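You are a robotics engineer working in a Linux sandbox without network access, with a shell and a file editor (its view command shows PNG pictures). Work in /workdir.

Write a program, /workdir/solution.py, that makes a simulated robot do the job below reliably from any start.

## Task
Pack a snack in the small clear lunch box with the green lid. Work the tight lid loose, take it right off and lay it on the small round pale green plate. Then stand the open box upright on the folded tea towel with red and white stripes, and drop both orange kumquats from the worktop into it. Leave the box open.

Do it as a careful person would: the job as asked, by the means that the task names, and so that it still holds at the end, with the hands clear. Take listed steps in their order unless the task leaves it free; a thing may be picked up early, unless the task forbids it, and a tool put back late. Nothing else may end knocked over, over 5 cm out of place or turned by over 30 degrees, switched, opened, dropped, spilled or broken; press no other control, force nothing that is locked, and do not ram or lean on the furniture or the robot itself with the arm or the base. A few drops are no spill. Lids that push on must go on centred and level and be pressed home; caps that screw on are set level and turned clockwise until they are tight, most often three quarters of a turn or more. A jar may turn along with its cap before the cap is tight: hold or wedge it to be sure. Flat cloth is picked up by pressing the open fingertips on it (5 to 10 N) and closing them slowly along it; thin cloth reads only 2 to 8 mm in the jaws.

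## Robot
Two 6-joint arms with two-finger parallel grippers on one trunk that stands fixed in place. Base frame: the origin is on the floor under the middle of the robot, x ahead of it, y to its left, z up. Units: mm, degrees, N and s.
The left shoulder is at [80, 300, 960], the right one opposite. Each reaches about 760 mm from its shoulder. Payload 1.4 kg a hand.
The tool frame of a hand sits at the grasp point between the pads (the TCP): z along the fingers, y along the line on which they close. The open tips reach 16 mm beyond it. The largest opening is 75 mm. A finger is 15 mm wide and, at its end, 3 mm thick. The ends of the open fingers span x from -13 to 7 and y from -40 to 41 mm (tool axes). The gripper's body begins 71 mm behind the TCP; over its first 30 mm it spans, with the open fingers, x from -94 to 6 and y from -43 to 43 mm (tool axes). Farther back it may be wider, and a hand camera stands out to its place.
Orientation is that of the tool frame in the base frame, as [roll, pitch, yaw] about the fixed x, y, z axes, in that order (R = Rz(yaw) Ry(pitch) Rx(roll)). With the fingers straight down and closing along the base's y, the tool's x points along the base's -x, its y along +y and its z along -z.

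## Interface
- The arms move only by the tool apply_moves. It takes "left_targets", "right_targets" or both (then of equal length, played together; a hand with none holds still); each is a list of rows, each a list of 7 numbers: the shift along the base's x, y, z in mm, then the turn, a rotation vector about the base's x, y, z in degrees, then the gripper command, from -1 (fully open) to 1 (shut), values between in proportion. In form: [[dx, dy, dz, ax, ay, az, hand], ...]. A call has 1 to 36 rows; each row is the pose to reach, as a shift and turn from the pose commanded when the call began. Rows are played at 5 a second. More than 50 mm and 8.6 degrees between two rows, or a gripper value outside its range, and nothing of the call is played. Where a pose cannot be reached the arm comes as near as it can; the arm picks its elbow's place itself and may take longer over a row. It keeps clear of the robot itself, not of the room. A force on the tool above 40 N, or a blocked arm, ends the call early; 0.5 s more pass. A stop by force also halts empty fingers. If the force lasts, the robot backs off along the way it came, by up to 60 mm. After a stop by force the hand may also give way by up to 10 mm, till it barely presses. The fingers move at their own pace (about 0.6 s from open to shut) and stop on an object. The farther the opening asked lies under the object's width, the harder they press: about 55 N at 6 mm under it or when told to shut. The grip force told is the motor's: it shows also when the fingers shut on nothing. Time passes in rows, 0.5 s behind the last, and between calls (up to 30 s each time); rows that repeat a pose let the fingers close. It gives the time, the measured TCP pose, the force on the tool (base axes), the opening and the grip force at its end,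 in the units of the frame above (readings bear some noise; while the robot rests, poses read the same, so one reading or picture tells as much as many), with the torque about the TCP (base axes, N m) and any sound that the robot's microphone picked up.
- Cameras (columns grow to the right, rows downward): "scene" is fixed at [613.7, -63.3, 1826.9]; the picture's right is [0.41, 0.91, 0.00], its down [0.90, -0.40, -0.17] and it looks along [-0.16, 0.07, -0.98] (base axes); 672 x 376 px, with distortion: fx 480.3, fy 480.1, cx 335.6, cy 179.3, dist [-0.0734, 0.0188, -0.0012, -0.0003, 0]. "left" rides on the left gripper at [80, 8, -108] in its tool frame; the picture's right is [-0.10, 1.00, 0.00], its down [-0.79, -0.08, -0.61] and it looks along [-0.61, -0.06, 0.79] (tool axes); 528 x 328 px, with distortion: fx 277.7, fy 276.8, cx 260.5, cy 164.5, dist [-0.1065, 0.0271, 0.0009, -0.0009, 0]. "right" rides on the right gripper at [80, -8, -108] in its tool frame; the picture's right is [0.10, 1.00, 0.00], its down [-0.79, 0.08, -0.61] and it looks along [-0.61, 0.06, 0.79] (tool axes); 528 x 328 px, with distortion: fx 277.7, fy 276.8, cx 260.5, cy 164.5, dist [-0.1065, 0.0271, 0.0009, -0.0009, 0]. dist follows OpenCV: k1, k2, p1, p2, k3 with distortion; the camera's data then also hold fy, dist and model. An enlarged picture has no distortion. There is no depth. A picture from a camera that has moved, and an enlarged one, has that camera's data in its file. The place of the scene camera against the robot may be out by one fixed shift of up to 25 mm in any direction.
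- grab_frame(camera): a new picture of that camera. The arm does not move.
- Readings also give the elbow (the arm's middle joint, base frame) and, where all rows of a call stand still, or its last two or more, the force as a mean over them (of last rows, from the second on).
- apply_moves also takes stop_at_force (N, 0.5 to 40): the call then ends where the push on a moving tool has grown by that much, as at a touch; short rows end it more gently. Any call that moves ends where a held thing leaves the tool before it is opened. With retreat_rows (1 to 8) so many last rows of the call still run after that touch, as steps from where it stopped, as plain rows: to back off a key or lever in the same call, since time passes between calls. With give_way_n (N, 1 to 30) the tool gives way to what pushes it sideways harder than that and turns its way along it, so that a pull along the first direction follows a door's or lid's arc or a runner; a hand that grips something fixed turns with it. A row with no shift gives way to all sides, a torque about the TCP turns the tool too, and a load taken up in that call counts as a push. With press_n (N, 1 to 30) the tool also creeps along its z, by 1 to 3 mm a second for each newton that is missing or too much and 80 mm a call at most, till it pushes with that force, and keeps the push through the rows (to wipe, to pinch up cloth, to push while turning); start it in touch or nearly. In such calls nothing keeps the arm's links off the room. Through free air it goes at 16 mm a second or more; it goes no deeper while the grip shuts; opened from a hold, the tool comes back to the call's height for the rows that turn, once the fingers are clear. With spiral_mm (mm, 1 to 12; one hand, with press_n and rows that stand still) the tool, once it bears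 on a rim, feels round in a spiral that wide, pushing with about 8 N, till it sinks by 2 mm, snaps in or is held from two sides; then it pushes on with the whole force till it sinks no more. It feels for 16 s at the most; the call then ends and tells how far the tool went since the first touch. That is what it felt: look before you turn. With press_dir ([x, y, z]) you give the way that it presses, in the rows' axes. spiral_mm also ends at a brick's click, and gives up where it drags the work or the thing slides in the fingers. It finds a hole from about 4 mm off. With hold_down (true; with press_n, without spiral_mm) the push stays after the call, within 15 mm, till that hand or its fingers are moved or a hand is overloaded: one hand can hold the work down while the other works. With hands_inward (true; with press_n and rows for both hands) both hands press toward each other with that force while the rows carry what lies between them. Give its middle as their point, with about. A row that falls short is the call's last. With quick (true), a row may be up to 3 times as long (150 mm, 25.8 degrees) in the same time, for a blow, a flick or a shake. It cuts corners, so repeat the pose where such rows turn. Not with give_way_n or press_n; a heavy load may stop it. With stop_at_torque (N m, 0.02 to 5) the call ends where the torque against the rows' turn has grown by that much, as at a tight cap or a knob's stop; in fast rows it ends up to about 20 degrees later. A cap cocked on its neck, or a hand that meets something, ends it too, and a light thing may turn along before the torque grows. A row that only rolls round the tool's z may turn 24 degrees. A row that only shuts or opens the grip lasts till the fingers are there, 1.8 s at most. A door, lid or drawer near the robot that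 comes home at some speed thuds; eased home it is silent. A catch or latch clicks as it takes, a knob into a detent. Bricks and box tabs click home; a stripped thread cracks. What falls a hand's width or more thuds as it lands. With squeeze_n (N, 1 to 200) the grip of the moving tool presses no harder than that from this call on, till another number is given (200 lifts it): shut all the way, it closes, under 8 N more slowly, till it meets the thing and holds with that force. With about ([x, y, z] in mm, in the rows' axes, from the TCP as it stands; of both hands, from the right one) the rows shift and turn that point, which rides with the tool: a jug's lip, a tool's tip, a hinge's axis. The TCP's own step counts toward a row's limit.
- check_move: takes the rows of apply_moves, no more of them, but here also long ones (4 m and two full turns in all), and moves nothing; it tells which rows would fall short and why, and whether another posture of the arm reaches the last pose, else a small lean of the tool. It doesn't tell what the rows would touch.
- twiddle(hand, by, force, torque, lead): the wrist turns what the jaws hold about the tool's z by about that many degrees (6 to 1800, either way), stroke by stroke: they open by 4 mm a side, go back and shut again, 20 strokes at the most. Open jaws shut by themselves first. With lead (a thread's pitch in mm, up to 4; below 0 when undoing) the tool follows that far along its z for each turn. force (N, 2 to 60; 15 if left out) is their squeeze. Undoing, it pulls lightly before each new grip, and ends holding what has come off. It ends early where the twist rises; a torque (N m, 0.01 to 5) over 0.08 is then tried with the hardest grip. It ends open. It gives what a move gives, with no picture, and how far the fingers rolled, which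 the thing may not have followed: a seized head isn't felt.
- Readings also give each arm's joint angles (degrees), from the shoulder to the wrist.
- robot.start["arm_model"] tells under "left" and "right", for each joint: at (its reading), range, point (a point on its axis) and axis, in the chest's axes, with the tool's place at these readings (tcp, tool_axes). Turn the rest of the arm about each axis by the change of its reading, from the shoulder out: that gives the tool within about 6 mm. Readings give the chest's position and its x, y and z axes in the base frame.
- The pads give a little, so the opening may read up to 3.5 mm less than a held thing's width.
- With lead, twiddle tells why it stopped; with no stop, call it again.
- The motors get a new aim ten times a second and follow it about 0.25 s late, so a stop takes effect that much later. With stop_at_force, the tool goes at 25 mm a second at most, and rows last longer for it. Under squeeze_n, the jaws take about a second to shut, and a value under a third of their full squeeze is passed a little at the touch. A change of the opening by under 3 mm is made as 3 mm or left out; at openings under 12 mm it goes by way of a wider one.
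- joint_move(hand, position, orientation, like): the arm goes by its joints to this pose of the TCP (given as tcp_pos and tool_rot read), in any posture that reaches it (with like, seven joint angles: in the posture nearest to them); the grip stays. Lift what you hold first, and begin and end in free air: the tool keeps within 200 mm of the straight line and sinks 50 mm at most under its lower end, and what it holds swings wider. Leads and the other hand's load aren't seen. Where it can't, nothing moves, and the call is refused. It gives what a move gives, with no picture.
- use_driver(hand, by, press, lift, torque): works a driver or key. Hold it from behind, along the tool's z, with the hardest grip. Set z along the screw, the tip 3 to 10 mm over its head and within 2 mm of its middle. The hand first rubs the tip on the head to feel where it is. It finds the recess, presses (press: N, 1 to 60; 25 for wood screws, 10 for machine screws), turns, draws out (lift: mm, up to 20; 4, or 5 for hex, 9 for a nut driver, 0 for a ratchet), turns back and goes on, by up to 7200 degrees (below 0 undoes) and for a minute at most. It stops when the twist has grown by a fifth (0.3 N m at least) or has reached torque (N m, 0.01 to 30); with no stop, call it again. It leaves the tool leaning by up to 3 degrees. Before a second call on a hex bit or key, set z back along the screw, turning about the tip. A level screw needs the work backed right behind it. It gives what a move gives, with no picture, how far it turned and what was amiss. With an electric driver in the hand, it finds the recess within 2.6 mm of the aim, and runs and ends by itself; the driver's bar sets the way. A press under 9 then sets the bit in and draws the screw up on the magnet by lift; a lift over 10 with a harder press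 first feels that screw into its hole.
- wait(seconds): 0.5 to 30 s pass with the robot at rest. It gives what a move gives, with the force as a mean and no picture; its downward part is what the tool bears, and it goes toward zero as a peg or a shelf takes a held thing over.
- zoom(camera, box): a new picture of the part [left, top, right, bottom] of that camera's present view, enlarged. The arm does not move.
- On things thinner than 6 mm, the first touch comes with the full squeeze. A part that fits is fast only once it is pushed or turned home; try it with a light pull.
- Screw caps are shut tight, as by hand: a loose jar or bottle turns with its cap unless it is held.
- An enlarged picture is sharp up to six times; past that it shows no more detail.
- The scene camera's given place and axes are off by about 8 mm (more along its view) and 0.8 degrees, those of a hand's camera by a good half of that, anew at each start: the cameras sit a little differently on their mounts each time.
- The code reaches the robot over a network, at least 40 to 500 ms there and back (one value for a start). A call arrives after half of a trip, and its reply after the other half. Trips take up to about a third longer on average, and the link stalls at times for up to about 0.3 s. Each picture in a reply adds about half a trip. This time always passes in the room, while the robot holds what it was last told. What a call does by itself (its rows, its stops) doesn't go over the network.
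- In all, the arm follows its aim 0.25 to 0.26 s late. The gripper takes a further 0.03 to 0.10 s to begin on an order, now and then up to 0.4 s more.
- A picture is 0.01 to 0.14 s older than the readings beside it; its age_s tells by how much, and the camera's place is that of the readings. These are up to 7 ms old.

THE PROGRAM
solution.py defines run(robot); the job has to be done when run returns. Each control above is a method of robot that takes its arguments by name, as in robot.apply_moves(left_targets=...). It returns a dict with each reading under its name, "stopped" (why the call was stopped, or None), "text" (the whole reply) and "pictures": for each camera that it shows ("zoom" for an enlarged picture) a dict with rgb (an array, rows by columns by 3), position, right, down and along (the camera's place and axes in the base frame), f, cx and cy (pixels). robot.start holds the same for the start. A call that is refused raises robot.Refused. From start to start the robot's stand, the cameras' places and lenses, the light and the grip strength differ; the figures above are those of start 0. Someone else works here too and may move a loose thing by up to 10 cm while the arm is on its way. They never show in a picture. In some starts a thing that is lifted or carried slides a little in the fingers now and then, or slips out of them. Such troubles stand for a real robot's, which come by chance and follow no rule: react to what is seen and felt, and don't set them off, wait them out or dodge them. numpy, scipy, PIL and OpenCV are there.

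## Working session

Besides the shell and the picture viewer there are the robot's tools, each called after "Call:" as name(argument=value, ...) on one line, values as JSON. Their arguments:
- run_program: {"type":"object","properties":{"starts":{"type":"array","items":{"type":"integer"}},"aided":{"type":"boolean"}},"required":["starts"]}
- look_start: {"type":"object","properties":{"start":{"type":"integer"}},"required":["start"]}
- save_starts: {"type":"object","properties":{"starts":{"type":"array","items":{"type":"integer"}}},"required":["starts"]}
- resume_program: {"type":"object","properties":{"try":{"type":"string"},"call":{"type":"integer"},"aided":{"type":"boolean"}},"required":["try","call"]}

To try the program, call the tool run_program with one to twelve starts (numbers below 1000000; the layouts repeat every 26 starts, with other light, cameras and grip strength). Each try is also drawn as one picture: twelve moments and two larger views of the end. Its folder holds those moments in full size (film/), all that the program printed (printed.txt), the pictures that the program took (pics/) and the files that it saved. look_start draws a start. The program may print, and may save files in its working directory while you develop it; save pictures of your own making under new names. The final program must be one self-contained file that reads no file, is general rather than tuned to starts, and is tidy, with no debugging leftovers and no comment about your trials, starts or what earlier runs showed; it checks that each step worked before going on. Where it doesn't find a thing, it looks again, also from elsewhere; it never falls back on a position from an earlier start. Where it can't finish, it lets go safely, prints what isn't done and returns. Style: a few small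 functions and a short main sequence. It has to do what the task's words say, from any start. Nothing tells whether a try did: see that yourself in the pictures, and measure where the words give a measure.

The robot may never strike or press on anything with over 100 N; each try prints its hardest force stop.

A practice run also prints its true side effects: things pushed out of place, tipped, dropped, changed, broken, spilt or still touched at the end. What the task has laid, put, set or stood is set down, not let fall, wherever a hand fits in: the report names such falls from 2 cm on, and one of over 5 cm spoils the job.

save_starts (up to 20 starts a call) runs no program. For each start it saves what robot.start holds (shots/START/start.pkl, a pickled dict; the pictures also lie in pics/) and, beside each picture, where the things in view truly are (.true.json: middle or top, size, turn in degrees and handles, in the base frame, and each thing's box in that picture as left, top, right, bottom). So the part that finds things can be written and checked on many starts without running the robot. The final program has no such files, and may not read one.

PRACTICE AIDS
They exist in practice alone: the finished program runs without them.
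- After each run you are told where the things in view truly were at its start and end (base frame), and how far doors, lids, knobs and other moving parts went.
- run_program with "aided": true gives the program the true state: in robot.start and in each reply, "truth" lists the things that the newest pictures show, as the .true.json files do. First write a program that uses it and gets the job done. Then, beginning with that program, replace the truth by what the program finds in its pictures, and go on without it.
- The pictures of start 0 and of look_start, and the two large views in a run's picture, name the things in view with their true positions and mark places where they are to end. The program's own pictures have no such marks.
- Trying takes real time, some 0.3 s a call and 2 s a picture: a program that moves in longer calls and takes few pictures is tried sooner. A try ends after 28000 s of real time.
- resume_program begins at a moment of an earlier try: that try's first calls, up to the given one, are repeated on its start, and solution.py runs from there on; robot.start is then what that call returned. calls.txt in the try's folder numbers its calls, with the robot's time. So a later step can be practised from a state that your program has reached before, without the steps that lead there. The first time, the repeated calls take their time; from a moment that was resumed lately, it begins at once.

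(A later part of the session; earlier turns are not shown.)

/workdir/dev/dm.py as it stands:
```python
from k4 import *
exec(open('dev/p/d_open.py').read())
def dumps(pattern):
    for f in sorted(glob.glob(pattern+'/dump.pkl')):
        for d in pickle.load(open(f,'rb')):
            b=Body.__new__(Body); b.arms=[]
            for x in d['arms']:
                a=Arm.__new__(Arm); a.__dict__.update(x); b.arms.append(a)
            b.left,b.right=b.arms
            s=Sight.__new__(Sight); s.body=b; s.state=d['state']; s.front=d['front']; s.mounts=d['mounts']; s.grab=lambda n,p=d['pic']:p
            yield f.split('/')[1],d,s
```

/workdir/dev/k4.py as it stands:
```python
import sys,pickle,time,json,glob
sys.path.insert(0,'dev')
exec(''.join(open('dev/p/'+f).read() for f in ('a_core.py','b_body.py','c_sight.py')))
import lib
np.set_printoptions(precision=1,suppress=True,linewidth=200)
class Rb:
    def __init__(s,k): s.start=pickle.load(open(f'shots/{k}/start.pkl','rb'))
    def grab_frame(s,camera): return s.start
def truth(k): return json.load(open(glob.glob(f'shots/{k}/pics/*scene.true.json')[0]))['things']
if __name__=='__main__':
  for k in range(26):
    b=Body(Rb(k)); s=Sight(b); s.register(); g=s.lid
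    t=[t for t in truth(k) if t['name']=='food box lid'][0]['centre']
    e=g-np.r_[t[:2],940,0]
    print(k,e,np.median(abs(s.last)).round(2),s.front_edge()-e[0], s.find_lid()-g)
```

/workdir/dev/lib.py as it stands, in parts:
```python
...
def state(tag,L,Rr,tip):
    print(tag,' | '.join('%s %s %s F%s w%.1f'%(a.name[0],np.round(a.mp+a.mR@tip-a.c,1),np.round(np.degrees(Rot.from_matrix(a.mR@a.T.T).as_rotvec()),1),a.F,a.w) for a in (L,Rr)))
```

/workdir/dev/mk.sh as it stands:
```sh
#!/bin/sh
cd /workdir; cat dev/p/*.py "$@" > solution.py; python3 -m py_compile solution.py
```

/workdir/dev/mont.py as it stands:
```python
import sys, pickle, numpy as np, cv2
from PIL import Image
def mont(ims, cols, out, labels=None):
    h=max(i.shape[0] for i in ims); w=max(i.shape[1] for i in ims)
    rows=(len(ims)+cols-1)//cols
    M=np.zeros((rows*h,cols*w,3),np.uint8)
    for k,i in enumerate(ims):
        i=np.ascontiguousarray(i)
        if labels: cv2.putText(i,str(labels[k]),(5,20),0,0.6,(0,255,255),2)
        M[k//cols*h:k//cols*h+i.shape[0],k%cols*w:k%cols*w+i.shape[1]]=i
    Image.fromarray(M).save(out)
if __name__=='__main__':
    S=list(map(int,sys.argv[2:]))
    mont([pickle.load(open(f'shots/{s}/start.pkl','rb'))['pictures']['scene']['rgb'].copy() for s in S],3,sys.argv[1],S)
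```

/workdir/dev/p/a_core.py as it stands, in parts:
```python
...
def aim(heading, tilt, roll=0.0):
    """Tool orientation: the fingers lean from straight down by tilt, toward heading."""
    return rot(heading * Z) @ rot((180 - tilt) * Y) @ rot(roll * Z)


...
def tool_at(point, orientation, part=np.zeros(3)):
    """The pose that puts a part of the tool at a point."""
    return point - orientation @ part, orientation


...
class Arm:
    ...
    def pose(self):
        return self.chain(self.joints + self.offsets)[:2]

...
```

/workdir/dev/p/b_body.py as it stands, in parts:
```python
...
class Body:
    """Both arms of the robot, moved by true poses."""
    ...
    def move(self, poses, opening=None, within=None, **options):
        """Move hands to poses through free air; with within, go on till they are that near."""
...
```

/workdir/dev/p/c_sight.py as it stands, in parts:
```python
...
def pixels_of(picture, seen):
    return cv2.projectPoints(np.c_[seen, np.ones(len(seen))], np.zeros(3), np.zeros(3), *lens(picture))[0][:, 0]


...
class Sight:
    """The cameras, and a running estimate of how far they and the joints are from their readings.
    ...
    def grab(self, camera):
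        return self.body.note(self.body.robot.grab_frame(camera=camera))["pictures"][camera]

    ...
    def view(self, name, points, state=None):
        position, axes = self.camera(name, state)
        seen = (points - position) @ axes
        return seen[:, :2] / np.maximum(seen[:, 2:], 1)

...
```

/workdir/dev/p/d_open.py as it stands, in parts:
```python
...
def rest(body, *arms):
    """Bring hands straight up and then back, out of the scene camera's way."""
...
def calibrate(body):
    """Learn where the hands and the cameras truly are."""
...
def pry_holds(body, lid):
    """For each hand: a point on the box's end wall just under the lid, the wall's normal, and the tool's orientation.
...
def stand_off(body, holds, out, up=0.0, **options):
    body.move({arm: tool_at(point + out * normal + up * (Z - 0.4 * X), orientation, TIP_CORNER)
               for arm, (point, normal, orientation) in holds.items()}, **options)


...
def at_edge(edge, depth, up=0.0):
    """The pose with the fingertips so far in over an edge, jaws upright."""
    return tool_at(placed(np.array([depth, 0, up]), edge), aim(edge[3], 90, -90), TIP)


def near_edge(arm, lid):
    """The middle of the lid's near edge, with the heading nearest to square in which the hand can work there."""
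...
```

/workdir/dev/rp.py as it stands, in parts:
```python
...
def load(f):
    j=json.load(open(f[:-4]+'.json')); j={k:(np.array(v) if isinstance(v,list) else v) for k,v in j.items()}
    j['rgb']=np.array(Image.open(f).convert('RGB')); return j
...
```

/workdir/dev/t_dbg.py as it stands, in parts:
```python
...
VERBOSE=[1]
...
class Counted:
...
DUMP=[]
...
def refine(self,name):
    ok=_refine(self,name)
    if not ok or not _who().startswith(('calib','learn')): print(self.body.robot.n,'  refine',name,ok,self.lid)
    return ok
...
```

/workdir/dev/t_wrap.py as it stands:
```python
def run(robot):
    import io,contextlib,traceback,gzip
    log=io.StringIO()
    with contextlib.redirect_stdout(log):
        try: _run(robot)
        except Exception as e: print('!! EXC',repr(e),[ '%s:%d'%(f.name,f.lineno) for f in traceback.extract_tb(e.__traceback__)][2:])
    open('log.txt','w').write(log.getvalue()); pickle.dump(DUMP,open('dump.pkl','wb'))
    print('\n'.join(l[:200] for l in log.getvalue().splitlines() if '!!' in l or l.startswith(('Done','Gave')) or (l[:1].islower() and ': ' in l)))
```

Call:
run_program(starts=[26,32,33,34,35,36,37,38])

```text
start 26: the program ran to its end; ended at 179 s after 130 calls; force stops 0; side effects: none; picture: runs/034_start26/film.png
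truly, at the start (base frame, mm): food box middle [620.0, -130.0, 903.0], turned -90.0 degrees; folded tea towel middle [660.0, 70.0, 878.0], turned -90.0 degrees; kumquat middle [530.0, -30.0, 883.0], turned -90.0 degrees; kumquat middle [529.0, 50.0, 883.0], turned -90.0 degrees; small plate middle [600.0, -330.0, 880.0], turned -90.0 degrees; food box lid middle [620.0, -130.0, 938.0], turned -90.0 degrees; peninsula top drawer middle [737.0, 118.0, 708.0], slid to 0.0 (shut 0.0, open 450.0); tumbler middle [845.0, 300.0, 925.0], turned -90.0 degrees
truly, at the end (base frame, mm): food box middle [658.0, 70.0, 920.0], turned -89.0 degrees; folded tea towel middle [661.0, 70.0, 878.0], turned -90.0 degrees; kumquat middle [678.0, 47.0, 903.0], turned -60.0 degrees; kumquat middle [691.0, 84.0, 903.0], turned -81.0 degrees; food box lid middle [599.0, -332.0, 892.0], turned -88.0 degrees; small plate middle [601.0, -330.0, 880.0], turned -90.0 degrees
truly, parts that move: peninsula top drawer slides from 0 (shut) to 450 (open) mm: 0 at the start, 0 to 0 on the way, 0 at the end; peninsula middle drawer slides from 0 (shut) to 450 (open) mm: 0 at the start, 0 to 0 on the way, 0 at the end
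   !! 33 ['heard: pop'] None 52.2 loosen_lid:655<free_lid:703
Done.

start 32: the program ran to its end; ended at 182 s after 124 calls; force stops 0; side effects: none; picture: runs/034_start32/film.png
truly, at the start (base frame, mm): food box middle [620.0, -130.0, 903.0], turned -90.0 degrees; folded tea towel middle [660.0, 70.0, 878.0], turned -90.0 degrees; kumquat middle [530.0, -30.0, 883.0], turned -90.0 degrees; kumquat middle [529.0, 50.0, 883.0], turned -90.0 degrees; small plate middle [600.0, -330.0, 880.0], turned -90.0 degrees; food box lid middle [620.0, -130.0, 938.0], turned -90.0 degrees; peninsula top drawer middle [737.0, 118.0, 708.0], slid to 0.0 (shut 0.0, open 450.0); rice bowl middle [822.0, -350.0, 897.0], turned -90.0 degrees; tumbler middle [845.0, 300.0, 925.0], turned -90.0 degrees
truly, at the end (base frame, mm): food box middle [659.0, 71.0, 920.0], turned -91.0 degrees; folded tea towel middle [660.0, 70.0, 878.0], turned -90.0 degrees; kumquat middle [683.0, 44.0, 903.0], turned -77.0 degrees; kumquat middle [692.0, 86.0, 903.0], turned -85.0 degrees; food box lid middle [596.0, -331.0, 892.0], turned -89.0 degrees; small plate middle [600.0, -330.0, 880.0], turned -90.0 degrees
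truly, parts that move: peninsula top drawer slides from 0 (shut) to 450 (open) mm: 0 at the start, 0 to 0 on the way, 0 at the end; peninsula middle drawer slides from 0 (shut) to 450 (open) mm: 0 at the start, 0 to 0 on the way, 0 at the end; peninsula cupboard door turns from 0 (shut) to 88 (open) degrees: 0 at the start, 0 to 0 on the way, 0 at the end
   !! 35 ['heard: pop'] None 55.9 loosen_lid:655<free_lid:703
Done.

start 33: the program ran to its end; ended at 212 s after 148 calls; force stops 0; side effects: none; picture: runs/034_start33/film.png
truly, at the start (base frame, mm): food box middle [620.0, -30.0, 903.0], turned -90.0 degrees; folded tea towel middle [660.0, 170.0, 878.0], turned -90.0 degrees; kumquat middle [530.0, 70.0, 883.0], turned -90.0 degrees; kumquat middle [529.0, 150.0, 883.0], turned -90.0 degrees; small plate middle [600.0, -230.0, 880.0], turned -90.0 degrees; food box lid middle [620.0, -30.0, 938.0], turned -90.0 degrees; peninsula top drawer middle [737.0, 218.0, 708.0], slid to 0.0 (shut 0.0, open 450.0); rice bowl middle [822.0, -250.0, 897.0], turned -90.0 degrees; peninsula cupboard door middle [539.0, -366.0, 479.0], turned to 0.0 degrees (shut 0.0, open 88.0); tumbler middle [835.0, 280.0, 925.0], turned -90.0 degrees
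truly, at the end (base frame, mm): food box middle [658.0, 166.0, 920.0], turned -90.0 degrees; folded tea towel middle [662.0, 170.0, 878.0], turned -91.0 degrees; kumquat middle [679.0, 144.0, 903.0], turned -74.0 degrees; kumquat middle [675.0, 187.0, 904.0], turned -80.0 degrees; food box lid middle [602.0, -232.0, 892.0], turned -90.0 degrees; small plate middle [601.0, -230.0, 880.0], turned -90.0 degrees
truly, parts that move: peninsula top drawer slides from 0 (shut) to 450 (open) mm: 0 at the start, 0 to 0 on the way, 0 at the end; peninsula cupboard door turns from 0 (shut) to 88 (open) degrees: 0 at the start, 0 to 0 on the way, 0 at the end; peninsula middle drawer slides from 0 (shut) to 450 (open) mm: 0 at the start, 0 to 0 on the way, 0 at the end
   !! 58 ['heard: pop'] None 86.0 loosen_lid:655<free_lid:703
Done.

start 34: the program ran to its end; ended at 248 s after 159 calls; force stops 0; side effects: none; picture: runs/034_start34/film.png
truly, at the start (base frame, mm): food box middle [620.0, -80.0, 903.0], turned -90.0 degrees; folded tea towel middle [660.0, 120.0, 878.0], turned -90.0 degrees; kumquat middle [530.0, 20.0, 883.0], turned -90.0 degrees; kumquat middle [529.0, 100.0, 883.0], turned -90.0 degrees; small plate middle [600.0, -280.0, 880.0], turned -90.0 degrees; food box lid middle [620.0, -80.0, 938.0], turned -90.0 degrees; peninsula top drawer middle [737.0, 168.0, 708.0], slid to 0.0 (shut 0.0, open 450.0); rice bowl middle [822.0, -300.0, 897.0], turned -90.0 degrees; tumbler middle [835.0, 230.0, 925.0], turned -90.0 degrees; peninsula cupboard door middle [539.0, -416.0, 479.0], turned to 0.0 degrees (shut 0.0, open 88.0); tumbler middle [845.0, 350.0, 925.0], turned -90.0 degrees
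truly, at the end (base frame, mm): food box middle [658.0, 119.0, 920.0], turned -88.0 degrees; folded tea towel middle [660.0, 120.0, 878.0], turned -90.0 degrees; kumquat middle [679.0, 101.0, 903.0], turned -68.0 degrees; kumquat middle [690.0, 133.0, 903.0], turned -93.0 degrees; food box lid middle [600.0, -283.0, 892.0], turned -90.0 degrees; small plate middle [601.0, -280.0, 880.0], turned -90.0 degrees
truly, parts that move: peninsula top drawer slides from 0 (shut) to 450 (open) mm: 0 at the start, 0 to 0 on the way, 0 at the end; peninsula cupboard door turns from 0 (shut) to 88 (open) degrees: 0 at the start, 0 to 0 on the way, 0 at the end; peninsula middle drawer slides from 0 (shut) to 450 (open) mm: 0 at the start, 0 to 0 on the way, 0 at the end
   !! 66 ['heard: pop'] None 104.7 loosen_lid:655<free_lid:703
Done.

start 35: the program ran to its end; ended at 159 s after 88 calls; force stops 0; side effects: none; picture: runs/034_start35/film.png
truly, at the start (base frame, mm): food box middle [620.0, -130.0, 903.0], turned -90.0 degrees; folded tea towel middle [660.0, 70.0, 878.0], turned -90.0 degrees; kumquat middle [530.0, -30.0, 883.0], turned -90.0 degrees; kumquat middle [529.0, 50.0, 883.0], turned -90.0 degrees; small plate middle [600.0, -330.0, 880.0], turned -90.0 degrees; food box lid middle [620.0, -130.0, 938.0], turned -90.0 degrees; peninsula top drawer middle [737.0, 118.0, 708.0], slid to 0.0 (shut 0.0, open 450.0); tumbler middle [845.0, 300.0, 925.0], turned -90.0 degrees
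truly, at the end (base frame, mm): food box middle [636.0, -132.0, 903.0], turned -93.0 degrees; folded tea towel middle [660.0, 70.0, 878.0], turned -90.0 degrees; kumquat middle [530.0, -30.0, 883.0], turned -90.0 degrees; kumquat middle [529.0, 50.0, 883.0], turned -90.0 degrees; small plate middle [600.0, -330.0, 880.0], turned -90.0 degrees; food box lid middle [639.0, -133.0, 938.0], turned -93.0 degrees
truly, parts that move: peninsula top drawer slides from 0 (shut) to 450 (open) mm: 0 at the start, 0 to 0 on the way, 0 at the end
   !! 36 ['heard: pop'] None 64.3 loosen_lid:655<free_lid:703
free_lid: the lid was moved
free_lid: the lid was moved
free_lid: the right hand took hold of nothing
   !! 83 ['heard: snap'] None 147.9 grip:265<pinch_lid:693
free_lid: the right hand took hold of nothing
Gave up: the right hand took hold of nothing. Not done: work the lid loose; lay the lid on the plate; stand the box on the towel; put both kumquats into the box.

start 36: the program ran to its end; ended at 200 s after 134 calls; force stops 0; side effects: none; picture: runs/034_start36/film.png
truly, at the start (base frame, mm): food box middle [620.0, -30.0, 903.0], turned -90.0 degrees; folded tea towel middle [660.0, 170.0, 878.0], turned -90.0 degrees; kumquat middle [530.0, 70.0, 883.0], turned -90.0 degrees; kumquat middle [529.0, 150.0, 883.0], turned -90.0 degrees; small plate middle [600.0, -230.0, 880.0], turned -90.0 degrees; food box lid middle [620.0, -30.0, 938.0], turned -90.0 degrees; peninsula top drawer middle [737.0, 218.0, 708.0], slid to 0.0 (shut 0.0, open 450.0); rice bowl middle [822.0, -250.0, 897.0], turned -90.0 degrees; peninsula cupboard door middle [539.0, -366.0, 479.0], turned to 0.0 degrees (shut 0.0, open 88.0); tumbler middle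 [835.0, 280.0, 925.0], turned -90.0 degrees
truly, at the end (base frame, mm): food box middle [661.0, 173.0, 920.0], turned -90.0 degrees; folded tea towel middle [660.0, 170.0, 878.0], turned -90.0 degrees; kumquat middle [683.0, 156.0, 903.0], turned -73.0 degrees; kumquat middle [676.0, 203.0, 904.0], turned -77.0 degrees; food box lid middle [601.0, -231.0, 892.0], turned -91.0 degrees; small plate middle [601.0, -230.0, 880.0], turned -90.0 degrees
truly, parts that move: peninsula top drawer slides from 0 (shut) to 450 (open) mm: 0 at the start, 0 to 0 on the way, 0 at the end; peninsula cupboard door turns from 0 (shut) to 88 (open) degrees: 0 at the start, 0 to 0 on the way, 0 at the end; peninsula middle drawer slides from 0 (shut) to 450 (open) mm: 0 at the start, 0 to 0 on the way, 0 at the end
   !! 36 ['heard: pop'] None 60.1 loosen_lid:655<free_lid:703
Done.

start 37: the program ran to its end; ended at 215 s after 150 calls; force stops 0; side effects: none; picture: runs/034_start37/film.png
truly, at the start (base frame, mm): food box middle [620.0, -80.0, 903.0], turned -90.0 degrees; folded tea towel middle [660.0, 120.0, 878.0], turned -90.0 degrees; kumquat middle [530.0, 20.0, 883.0], turned -90.0 degrees; kumquat middle [529.0, 100.0, 883.0], turned -90.0 degrees; small plate middle [600.0, -280.0, 880.0], turned -90.0 degrees; food box lid middle [620.0, -80.0, 938.0], turned -90.0 degrees; peninsula top drawer middle [737.0, 168.0, 708.0], slid to 0.0 (shut 0.0, open 450.0); rice bowl middle [822.0, -300.0, 897.0], turned -90.0 degrees; peninsula cupboard door middle [539.0, -416.0, 479.0], turned to 0.0 degrees (shut 0.0, open 88.0); tumbler middle [835.0, 230.0, 925.0], turned -90.0 degrees
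truly, at the end (base frame, mm): food box middle [657.0, 123.0, 920.0], turned -91.0 degrees; folded tea towel middle [661.0, 130.0, 878.0], turned -88.0 degrees; kumquat middle [679.0, 97.0, 903.0], turned -70.0 degrees; kumquat middle [679.0, 146.0, 904.0], turned -77.0 degrees; food box lid middle [602.0, -286.0, 892.0], turned -84.0 degrees; small plate middle [600.0, -280.0, 880.0], turned -90.0 degrees
truly, parts that move: peninsula top drawer slides from 0 (shut) to 450 (open) mm: 0 at the start, 0 to 0 on the way, 0 at the end; peninsula cupboard door turns from 0 (shut) to 88 (open) degrees: 0 at the start, 0 to 0 on the way, 0 at the end; peninsula middle drawer slides from 0 (shut) to 450 (open) mm: 0 at the start, 0 to 0 on the way, 0 at the end
   !! 51 ['heard: pop'] None 77.0 loosen_lid:655<free_lid:703
Done.

start 38: the program ran to its end; ended at 316 s after 173 calls; force stops 0; side effects: none; picture: runs/034_start38/film.png
truly, at the start (base frame, mm): food box middle [620.0, -130.0, 903.0], turned -90.0 degrees; folded tea towel middle [660.0, 70.0, 878.0], turned -90.0 degrees; kumquat middle [530.0, -30.0, 883.0], turned -90.0 degrees; kumquat middle [529.0, 50.0, 883.0], turned -90.0 degrees; small plate middle [600.0, -330.0, 880.0], turned -90.0 degrees; food box lid middle [620.0, -130.0, 938.0], turned -90.0 degrees; peninsula top drawer middle [737.0, 118.0, 708.0], slid to 0.0 (shut 0.0, open 450.0); rice bowl middle [822.0, -350.0, 897.0], turned -90.0 degrees; tumbler middle [845.0, 300.0, 925.0], turned -90.0 degrees
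truly, at the end (base frame, mm): food box middle [656.0, 69.0, 920.0], turned -90.0 degrees; folded tea towel middle [662.0, 71.0, 878.0], turned -89.0 degrees; kumquat middle [680.0, 42.0, 903.0], turned -66.0 degrees; kumquat middle [690.0, 86.0, 903.0], turned -93.0 degrees; food box lid middle [606.0, -337.0, 892.0], turned -92.0 degrees; small plate middle [602.0, -330.0, 880.0], turned -90.0 degrees
truly, parts that move: peninsula top drawer slides from 0 (shut) to 450 (open) mm: 0 at the start, 0 to 0 on the way, 0 at the end; peninsula middle drawer slides from 0 (shut) to 450 (open) mm: 0 at the start, 0 to 0 on the way, 0 at the end; peninsula cupboard door turns from 0 (shut) to 88 (open) degrees: 0 at the start, 0 to 0 on the way, 0 at the end
   !! 36 ['heard: pop'] None 70.8 loosen_lid:655<free_lid:703
   !! 53 [] stopped in row 3 (right hand): the held thing left the tool; the commanded pose is now the measured one 102.3 free_lid:706<persist:839
free_lid: a move was stopped: stopped in row 3 (right hand): the held thing left the tool; the commanded pose is now the measured one
free_lid: the right hand took hold of nothing
free_lid: the right hand took hold of nothing
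Done.
```

```bash
cd /workdir; sed -n '/^22 /,$p' runs/034_start35/log.txt | cut -c1-160 | grep -v withdraw
```

```text
(no output)
```

```bash
cd /workdir; sed -n '/^4[0-9] /,/CK lay/p' runs/034_start38/log.txt | cut -c1-130 | grep -v withdraw | head -70
```

```text
42   see lid scene [ 618.8 -129.9  940.1   -1. ] [1.0, 1.01]
43 88s home_in:600<pinch_lid:687 r [ 494.9 -127.3 1000.5] w29.6 F[1 0 2]
44   see lid scene [ 618.9 -129.9  940.1   -0.9] [1.0, 1.01]
45   refine right True [ 619.3 -128.8  939.9   -1.8]
46 91s pinch_lid:690<free_lid:704 r [ 554.  -127.   943.3] w29.6 F[-4 -1  3]
47 92s pinch_lid:690<free_lid:704 r [ 552.7 -124.7  940.9] w29.6 F[-1  0  2]
48   see lid scene [ 617.9 -131.1  939.9   -1.1] [1.0, 1.01]
49 94s pinch_lid:692<free_lid:704 r [ 571.  -127.7  940.8] w29.6 F[-3 -1  2]
50 97s grip:265<pinch_lid:693 r [ 571.4 -127.5  942.1] w2.8 F[-4 -2  3]
51 99s free_lid:706<persist:839 r [ 571.2 -127.5  946.7] w2.8 F[ 0  1 -3]
52 100s free_lid:706<persist:839 r [ 545.6 -127.   950.6] w2.8 F[ 3  0 -3]
   !! 53 [] stopped in row 3 (right hand): the held thing left the tool; the commanded pose is now the measured one 102.3 free_lid
53 102s free_lid:706<persist:839 r [ 546.7 -127.3  943.1] w0.0 F[-1 -1  0]
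free_lid: a move was stopped: stopped in row 3 (right hand): the held thing left the tool; the commanded pose is now the measured 
59   see lid scene [ 600.4 -133.3  939.9   -0.4] [1.0, 1.0]
60 120s home_in:600<pinch_lid:687 r [ 475.8 -132.4  996.3] w30.2 F[2 0 2]
61   see lid scene [ 600.5 -133.3  939.9   -0.4] [1.0, 1.01]
62   refine right True [ 601.5 -132.9  939.7   -1.1]
63 123s pinch_lid:690<free_lid:704 r [ 535.  -129.5  943.1] w30.2 F[-4 -1  3]
64 124s pinch_lid:690<free_lid:704 r [ 534.8 -131.4  939.8] w30.2 F[0 1 2]
65   see lid scene [ 599.9 -133.8  939.7   -0.5] [1.0, 1.0]
66 127s pinch_lid:692<free_lid:704 r [ 553.7 -133.1  944.1] w30.2 F[-3  0  2]
67 129s grip:265<pinch_lid:693 r [ 553.6 -133.1  941.6] w0.0 F[-3 -1  2]
free_lid: the right hand took hold of nothing
72   see lid scene [ 610.1 -134.1  939.7    0.1] [1.0, 1.0]
73 145s home_in:600<pinch_lid:687 r [ 484.8 -134.4  994.6] w29.8 F[ 0 -1  2]
74   see lid scene [ 610.1 -134.1  939.7    0.1] [1.0, 0.99]
75   refine right True [ 611.1 -133.7  939.7   -0.2]
76 148s pinch_lid:690<free_lid:704 r [ 546.9 -134.5  943.8] w29.8 F[-3 -1  3]
77 150s pinch_lid:690<free_lid:704 r [ 544.6 -135.3  938. ] w29.8 F[ 1 -1  1]
78 151s pinch_lid:690<free_lid:704 r [ 543.1 -132.2  937.5] w29.8 F[ 3  1 -2]
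79 153s pinch_lid:690<free_lid:704 r [ 543.9 -134.   939.3] w29.8 F[-1 -1 -2]
80   see lid scene [ 609.7 -134.4  939.7    0.1] [1.0, 1.0]
81 155s pinch_lid:692<free_lid:704 r [ 562.7 -132.9  939.7] w29.8 F[-3  0  1]
82 157s grip:265<pinch_lid:693 r [ 563.  -133.7  939.8] w0.0 F[-2  0  0]
free_lid: the right hand took hold of nothing
87   see lid scene [ 609.7 -134.4  939.7    0.1] [1.0, 1.0]
88 173s home_in:600<pinch_lid:687 r [ 483.8 -135.4  997.3] w30.0 F[3 0 0]
89   see lid scene [ 609.7 -134.3  939.7    0.1] [1.0, 0.99]
90   refine right True [ 611.  -133.5  939.8   -0.4]
91 176s pinch_lid:690<free_lid:704 r [ 544.8 -133.5  942.9] w30.0 F[-2 -1  3]
92 178s pinch_lid:690<free_lid:704 r [ 544.3 -132.8  939.7] w30.0 F[0 1 1]
93   see lid scene [ 609.3 -134.7  939.8    0.1] [1.0, 1.0]
94 180s pinch_lid:692<free_lid:704 r [ 564.  -132.4  944.1] w30.0 F[-3 -1  2]
95 183s grip:265<pinch_lid:693 r [ 564.  -132.4  942.6] w2.8 F[-3 -2  2]
96 185s free_lid:706<persist:839 r [ 562.2 -132.   943.7] w2.8 F[ 3  2 -4]
97 186s free_lid:706<persist:839 r [ 538.3 -135.   948.4] w2.8 F[ 2  0 -2]
98 188s free_lid:706<persist:839 r [ 538.3 -133.1  940.2] w2.8 F[-1 -1  3]
99 190s let_go:272<free_lid:707 r [ 538.3 -133.1  940.2] w19.6 F[ 0 -2  2]
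100 191s free_lid:708<persist:839 r [ 517.6 -131.5  942.1] w19.6 F[2 0 0]
101 193s free_lid:709<persist:839 r [ 486.1 -131.4  999.6] w19.6 F[ 3  1 -3]
102   see lid scene [ 583.8 -138.5  939.8   -0.7] [1.0, 1.01]
CK lay_lid call 102
```

```bash
cd /workdir; sed -n '/CK free_lid/,$p' runs/034_start35/log.txt | cut -c1-160 | grep -v withdraw; grep -n "  see lid" runs/034_start35/log.txt | head -2
```

```text
CK free_lid call 23
24   see lid scene [ 626.  -127.1  936.8    0.1] [1.0, 1.01]
25 52s stand_off:628<home_in:600 l [584.5 -21.2 966.3] w0.0 F[-1  0  0] | r [ 586.7 -231.6  969.6] w0.0 F[1 1 2]
26   see lid scene [ 626.  -127.1  936.8    0.2] [1.0, 1.01]
27   refine left True [ 625.5 -127.1  936.7    0.1]
28   refine right True [ 625.9 -126.9  937.3    0.2]
29 55s stand_off:628<loosen_lid:652 l [607.5 -40.2 917. ] w0.0 F[-5  3  1] | r [ 610.7 -215.1  918.4] w0.0 F[-3 -1  3]
30 56s stand_off:628<loosen_lid:652 l [609.6 -41.3 918.3] w0.0 F[-5  3  1] | r [ 612.3 -212.1  921.9] w0.0 F[ 2 -1  0]
31 58s stand_off:628<loosen_lid:652 l [606.8 -40.2 913.9] w0.0 F[ 4 -2 -2] | r [ 607.  -212.4  915.8] w0.0 F[ 2  0 -1]
32 59s stand_off:628<loosen_lid:652 l [608.4 -41.3 918.7] w0.0 F[ 1 -1 -3] | r [ 608.4 -213.7  916.3] w0.0 F[ 0  1 -1]
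33   see lid scene [ 626.2 -126.8  937.3    0.2] [1.0, 1.01]
34 61s squeeze:635<loosen_lid:654 l [605.7 -56.2 925.2] w0.0 F[-5  5  2] | r [ 605.7 -200.2  917.2] w0.0 F[ 2 -2 -1]
35 63s squeeze:635<loosen_lid:654 l [605.2 -58.6 925.2] w0.0 F[-4 10  2] | r [ 604.5 -198.3  918.3] w0.0 F[ 0 -7 -2]
   !! 36 ['heard: pop'] None 64.3 loosen_lid:655<free_lid:703
36 64s loosen_lid:655<free_lid:703 l [607.9 -57.7 929.9] w19.9 F[-4 10  2] | r [ 608.4 -199.2  925.1] w19.8 F[ 1 -7 -1]
37 66s stand_off:628<loosen_lid:656 l [609.9 -35.7 920. ] w19.9 F[ 3 -3 -1] | r [ 608.4 -216.1  917.9] w19.9 F[ 0  1 -1]
38   see lid scene [ 630.  -129.6  937.3   -1.7] [1.0, 1.01]
39 68s stand_off:628<loosen_lid:659 l [588.8 -22.1 977.2] w19.9 F[ 3 -2 -1] | r [ 587.4 -234.1  971.9] w19.9 F[4 0 0]
42   see lid scene [ 630.  -129.6  937.3   -1.6] [1.0, 1.0]
43 80s home_in:600<pinch_lid:687 r [ 506.1 -127.2  994.2] w30.0 F[0 0 2]
44   see lid scene [ 630.1 -129.7  937.3   -1.7] [1.0, 1.01]
45   refine right True [ 635.1 -128.1  937.8   -2.9]
46 82s pinch_lid:690<free_lid:704 r [ 569.6 -124.3  940. ] w30.0 F[-1  1  2]
47   see lid scene [ 625.5 -132.5  937.8   -2. ] [1.0, 1.0]
free_lid: the lid was moved
52   see lid scene [ 625.4 -132.5  937.8   -2. ] [1.0, 1.0]
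53 98s home_in:600<pinch_lid:687 r [ 500.6 -127.8  996.1] w30.0 F[-1 -2  2]
54   see lid scene [ 625.4 -132.5  937.8   -2.1] [1.0, 1.0]
55   refine right True [ 631.1 -130.6  938.1   -3.2]
56 101s pinch_lid:690<free_lid:704 r [ 565.7 -131.9  939.8] w30.0 F[-3 -2  3]
57 102s pinch_lid:690<free_lid:704 r [ 564.8 -126.3  939.8] w30.0 F[-2 -2  2]
58   see lid scene [ 622.8 -134.3  938.1   -2.2] [1.0, 1.01]
free_lid: the lid was moved
63   see lid scene [ 622.7 -134.3  938.1   -2.2] [1.0, 1.01]
64 117s home_in:600<pinch_lid:687 r [ 499.2 -129.2  997.5] w30.0 F[ 0 -1  2]
65   see lid scene [ 622.8 -134.3  938.1   -2.2] [1.0, 1.0]
66   refine right True [ 628.5 -132.5  938.2   -3.2]
67 120s pinch_lid:690<free_lid:704 r [ 561.9 -130.5  938.9] w30.0 F[-3 -2  3]
68   see lid scene [ 621.1 -135.4  938.2   -2.3] [1.0, 1.0]
69 122s pinch_lid:692<free_lid:704 r [ 579.7 -128.5  941.5] w30.0 F[-3 -1  2]
70 124s grip:265<pinch_lid:693 r [ 580.1 -128.4  937.7] w0.0 F[-2 -1  2]
free_lid: the right hand took hold of nothing
75   see lid scene [ 631.1 -135.7  938.2   -3. ] [1.0, 1.0]
76 140s home_in:600<pinch_lid:687 r [ 505.5 -127.4  996.2] w30.0 F[2 1 0]
77   see lid scene [ 631.2 -135.7  938.2   -2.9] [1.0, 1.0]
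78   refine right True [ 634.  -134.4  938.    -3.8]
79 142s pinch_lid:690<free_lid:704 r [ 570.8 -129.4  942.9] w30.0 F[-3 -2  2]
80 143s pinch_lid:690<free_lid:704 r [ 568.6 -130.2  940.3] w30.0 F[1 0 2]
81   see lid scene [ 630.6 -136.3  938.    -3. ] [1.0, 1.0]
82 145s pinch_lid:692<free_lid:704 r [ 584.2 -131.3  937.2] w30.0 F[-2 -2  2]
   !! 83 ['heard: snap'] None 147.9 grip:265<pinch_lid:693
83 148s grip:265<pinch_lid:693 r [ 585.2 -130.1  936.7] w0.0 F[-2  0  1]
free_lid: the right hand took hold of nothing
Gave up: the right hand took hold of nothing. Not done: work the lid loose; lay the lid on the plate; stand the box on the towel; put both kumquats into the box
1:23   see lid scene [ 626.  -127.1  936.8    0.1] [1.0, 1.01]
3:24   see lid scene [ 626.  -127.1  936.8    0.1] [1.0, 1.01]
```

```bash
cd /workdir; cat > dev/k25.py <<'E'
from dm import *
from mont import mont
import json,sys
from PIL import Image
ims=[];lab=[]
for st in (38,35,33,26):
    run='034_start%d'%st
    d,s=[(d,s) for r,d,s in dumps('runs/'+run) if d['kind']=='lid' and abs(d['arms'][1]['width']-30)<1][1]
    fs=sorted(glob.glob('runs/%s/pics/*_right.png'%run))
    f=fs[6] if len(fs)>6 else fs[-1]
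    pic=json.load(open(f[:-3]+'json')); pic['rgb']=np.array(Image.open(f).convert('RGB'))
    if st==38: print([x.split('/')[-1] for x in fs],{k:v for k,v in pic.items() if k!='rgb'})
    arm=s.body.right; p,R=arm.pose()
    pts=np.array([p+R@np.array([x,y*arm.width/2,16]) for x in (-7,7) for y in (-1,1)])
    px=pixels_of(pic,s.view('right',pts))
    im=(255*(pic['rgb']/255.)**0.6).astype(np.uint8); k=4; x0,y0=200,90
    im=cv2.resize(im[y0:y0+110,x0:x0+140],None,fx=k,fy=k,interpolation=cv2.INTER_CUBIC)
    for u,v in px: cv2.drawMarker(im,(int((u-x0+.5)*k),int((v-y0+.5)*k)),(255,0,0),cv2.MARKER_CROSS,10)
    ims.append(im); lab.append(str(st)); print(st,s.state[s.MOUNTS['right']])
mont(ims,2,'dev/v.png',lab)
E
python3 dev/k25.py
```

```text
['000_right.png', '018_right.png', '021_right.png', '023_right.png', '026_right.png', '036_right.png', '057_right.png', '077_right.png', '091_right.png', '107_right.png', '125_right.png'] {'position': [370.9, -204.1, 1003.5], 'right': [-0.0173, -0.118, -0.9929], 'down': [-0.5895, 0.8033, -0.0852], 'along': [0.8076, 0.5838, -0.0835], 'f': 277.7, 'cx': 260.5, 'cy': 164.5, 'fy': 276.8, 'dist': [-0.1065, 0.0271, 0.0009, -0.0009, 0], 'model': 'radial', 'age_s': 0.038}
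38 [-2.7  0.9 -2.9  0.  -0.1  0. ]
35 [  6.9  -5.2 -15.2   0.7  -0.3   0.1]
33 [ 10.5  -1.1 -20.3  -0.3  -0.1   0. ]
26 [-5.1 -2.2 -1.   0.  -0.   0.2]
```

View /workdir/dev/v.png

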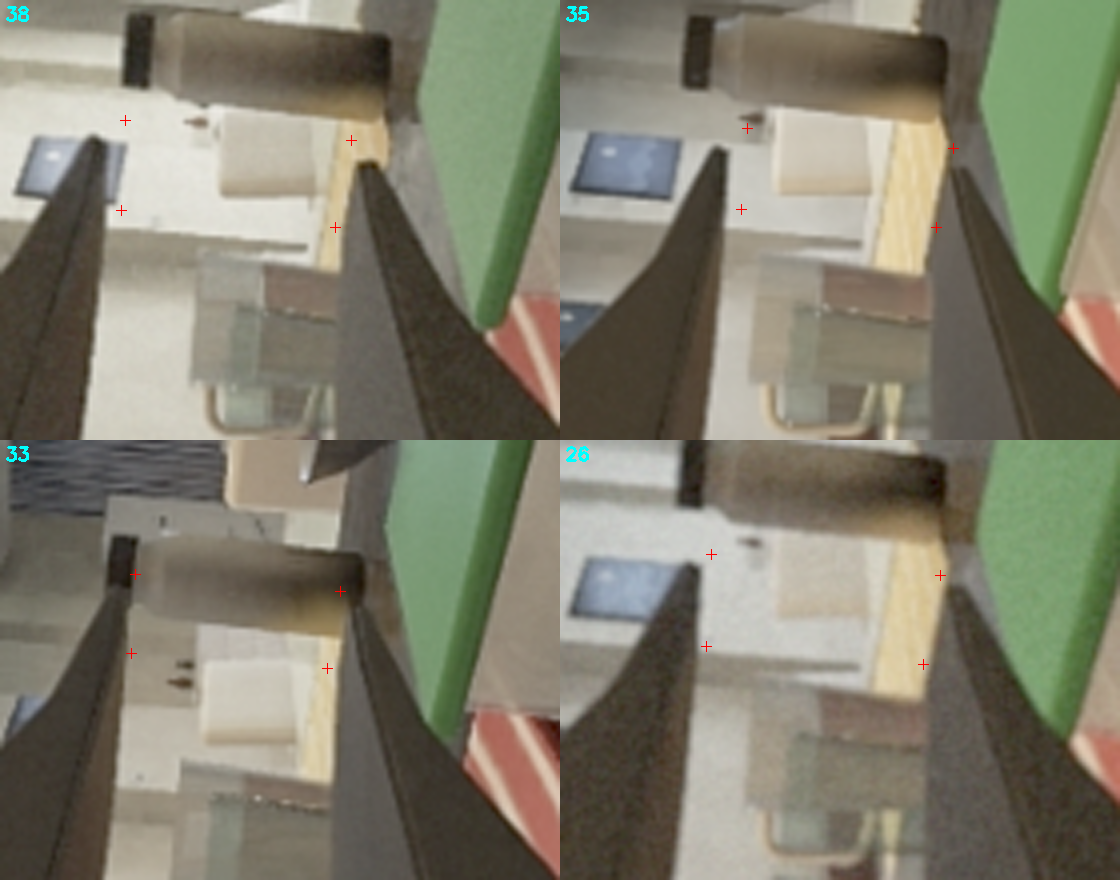

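```bash
cd /workdir; cat > dev/t9.py <<'E'
def _run(robot):
    body=Body(Counted(robot)); VERBOSE[0]=0; rest(body); out=[]
    _t=Sight.take_in
    def take_in(self,name,picture,seen):
        out.append(dict(kind='lid',name=name,pic={k:v for k,v in picture.items() if k!='rgb'},seen=seen,arms=[dict(a.__dict__) for a in body.arms])); return _t(self,name,picture,seen)
    Sight.take_in=take_in
    sight=calibrate(body)
    for arm in body.arms:
        lid=sight.lid; R=aim(lid[3]-15*arm.side,55); position=sight.mounts[arm.name][0]; ray=np.array([7,0,16.])-position
        pose=tool_at(lid[:3],R,position+ray/np.linalg.norm(ray)*235)
        body.move({arm:pose},60)
        pic=sight.grab(arm.name)
        out.append(dict(kind='tips',name=arm.name,pic=pic,width=arm.width,state=sight.state.copy(),spread=sight.spread.copy(),mounts=sight.mounts,arms=[dict(a.__dict__) for a in body.arms]))
        rest(body,arm)
    stand_off(body,pry_holds(body,sight.lid),30,55,opening=0)
    for arm in body.arms: sight.refine(arm.name)
    rest(body)
    body.move({body.right:at_edge(near_edge(body.right,sight.lid),-70,60)},30); sight.refine('right')
    body.move({body.right:at_edge(near_edge(body.right,sight.lid),-12,3)},30); sight.refine('right')
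    pickle.dump(out,open('cal.pkl','wb')); DUMP.clear()
E
dev/mk.sh dev/t_dbg.py dev/t9.py dev/t_wrap.py
```

```text
(no output)
```

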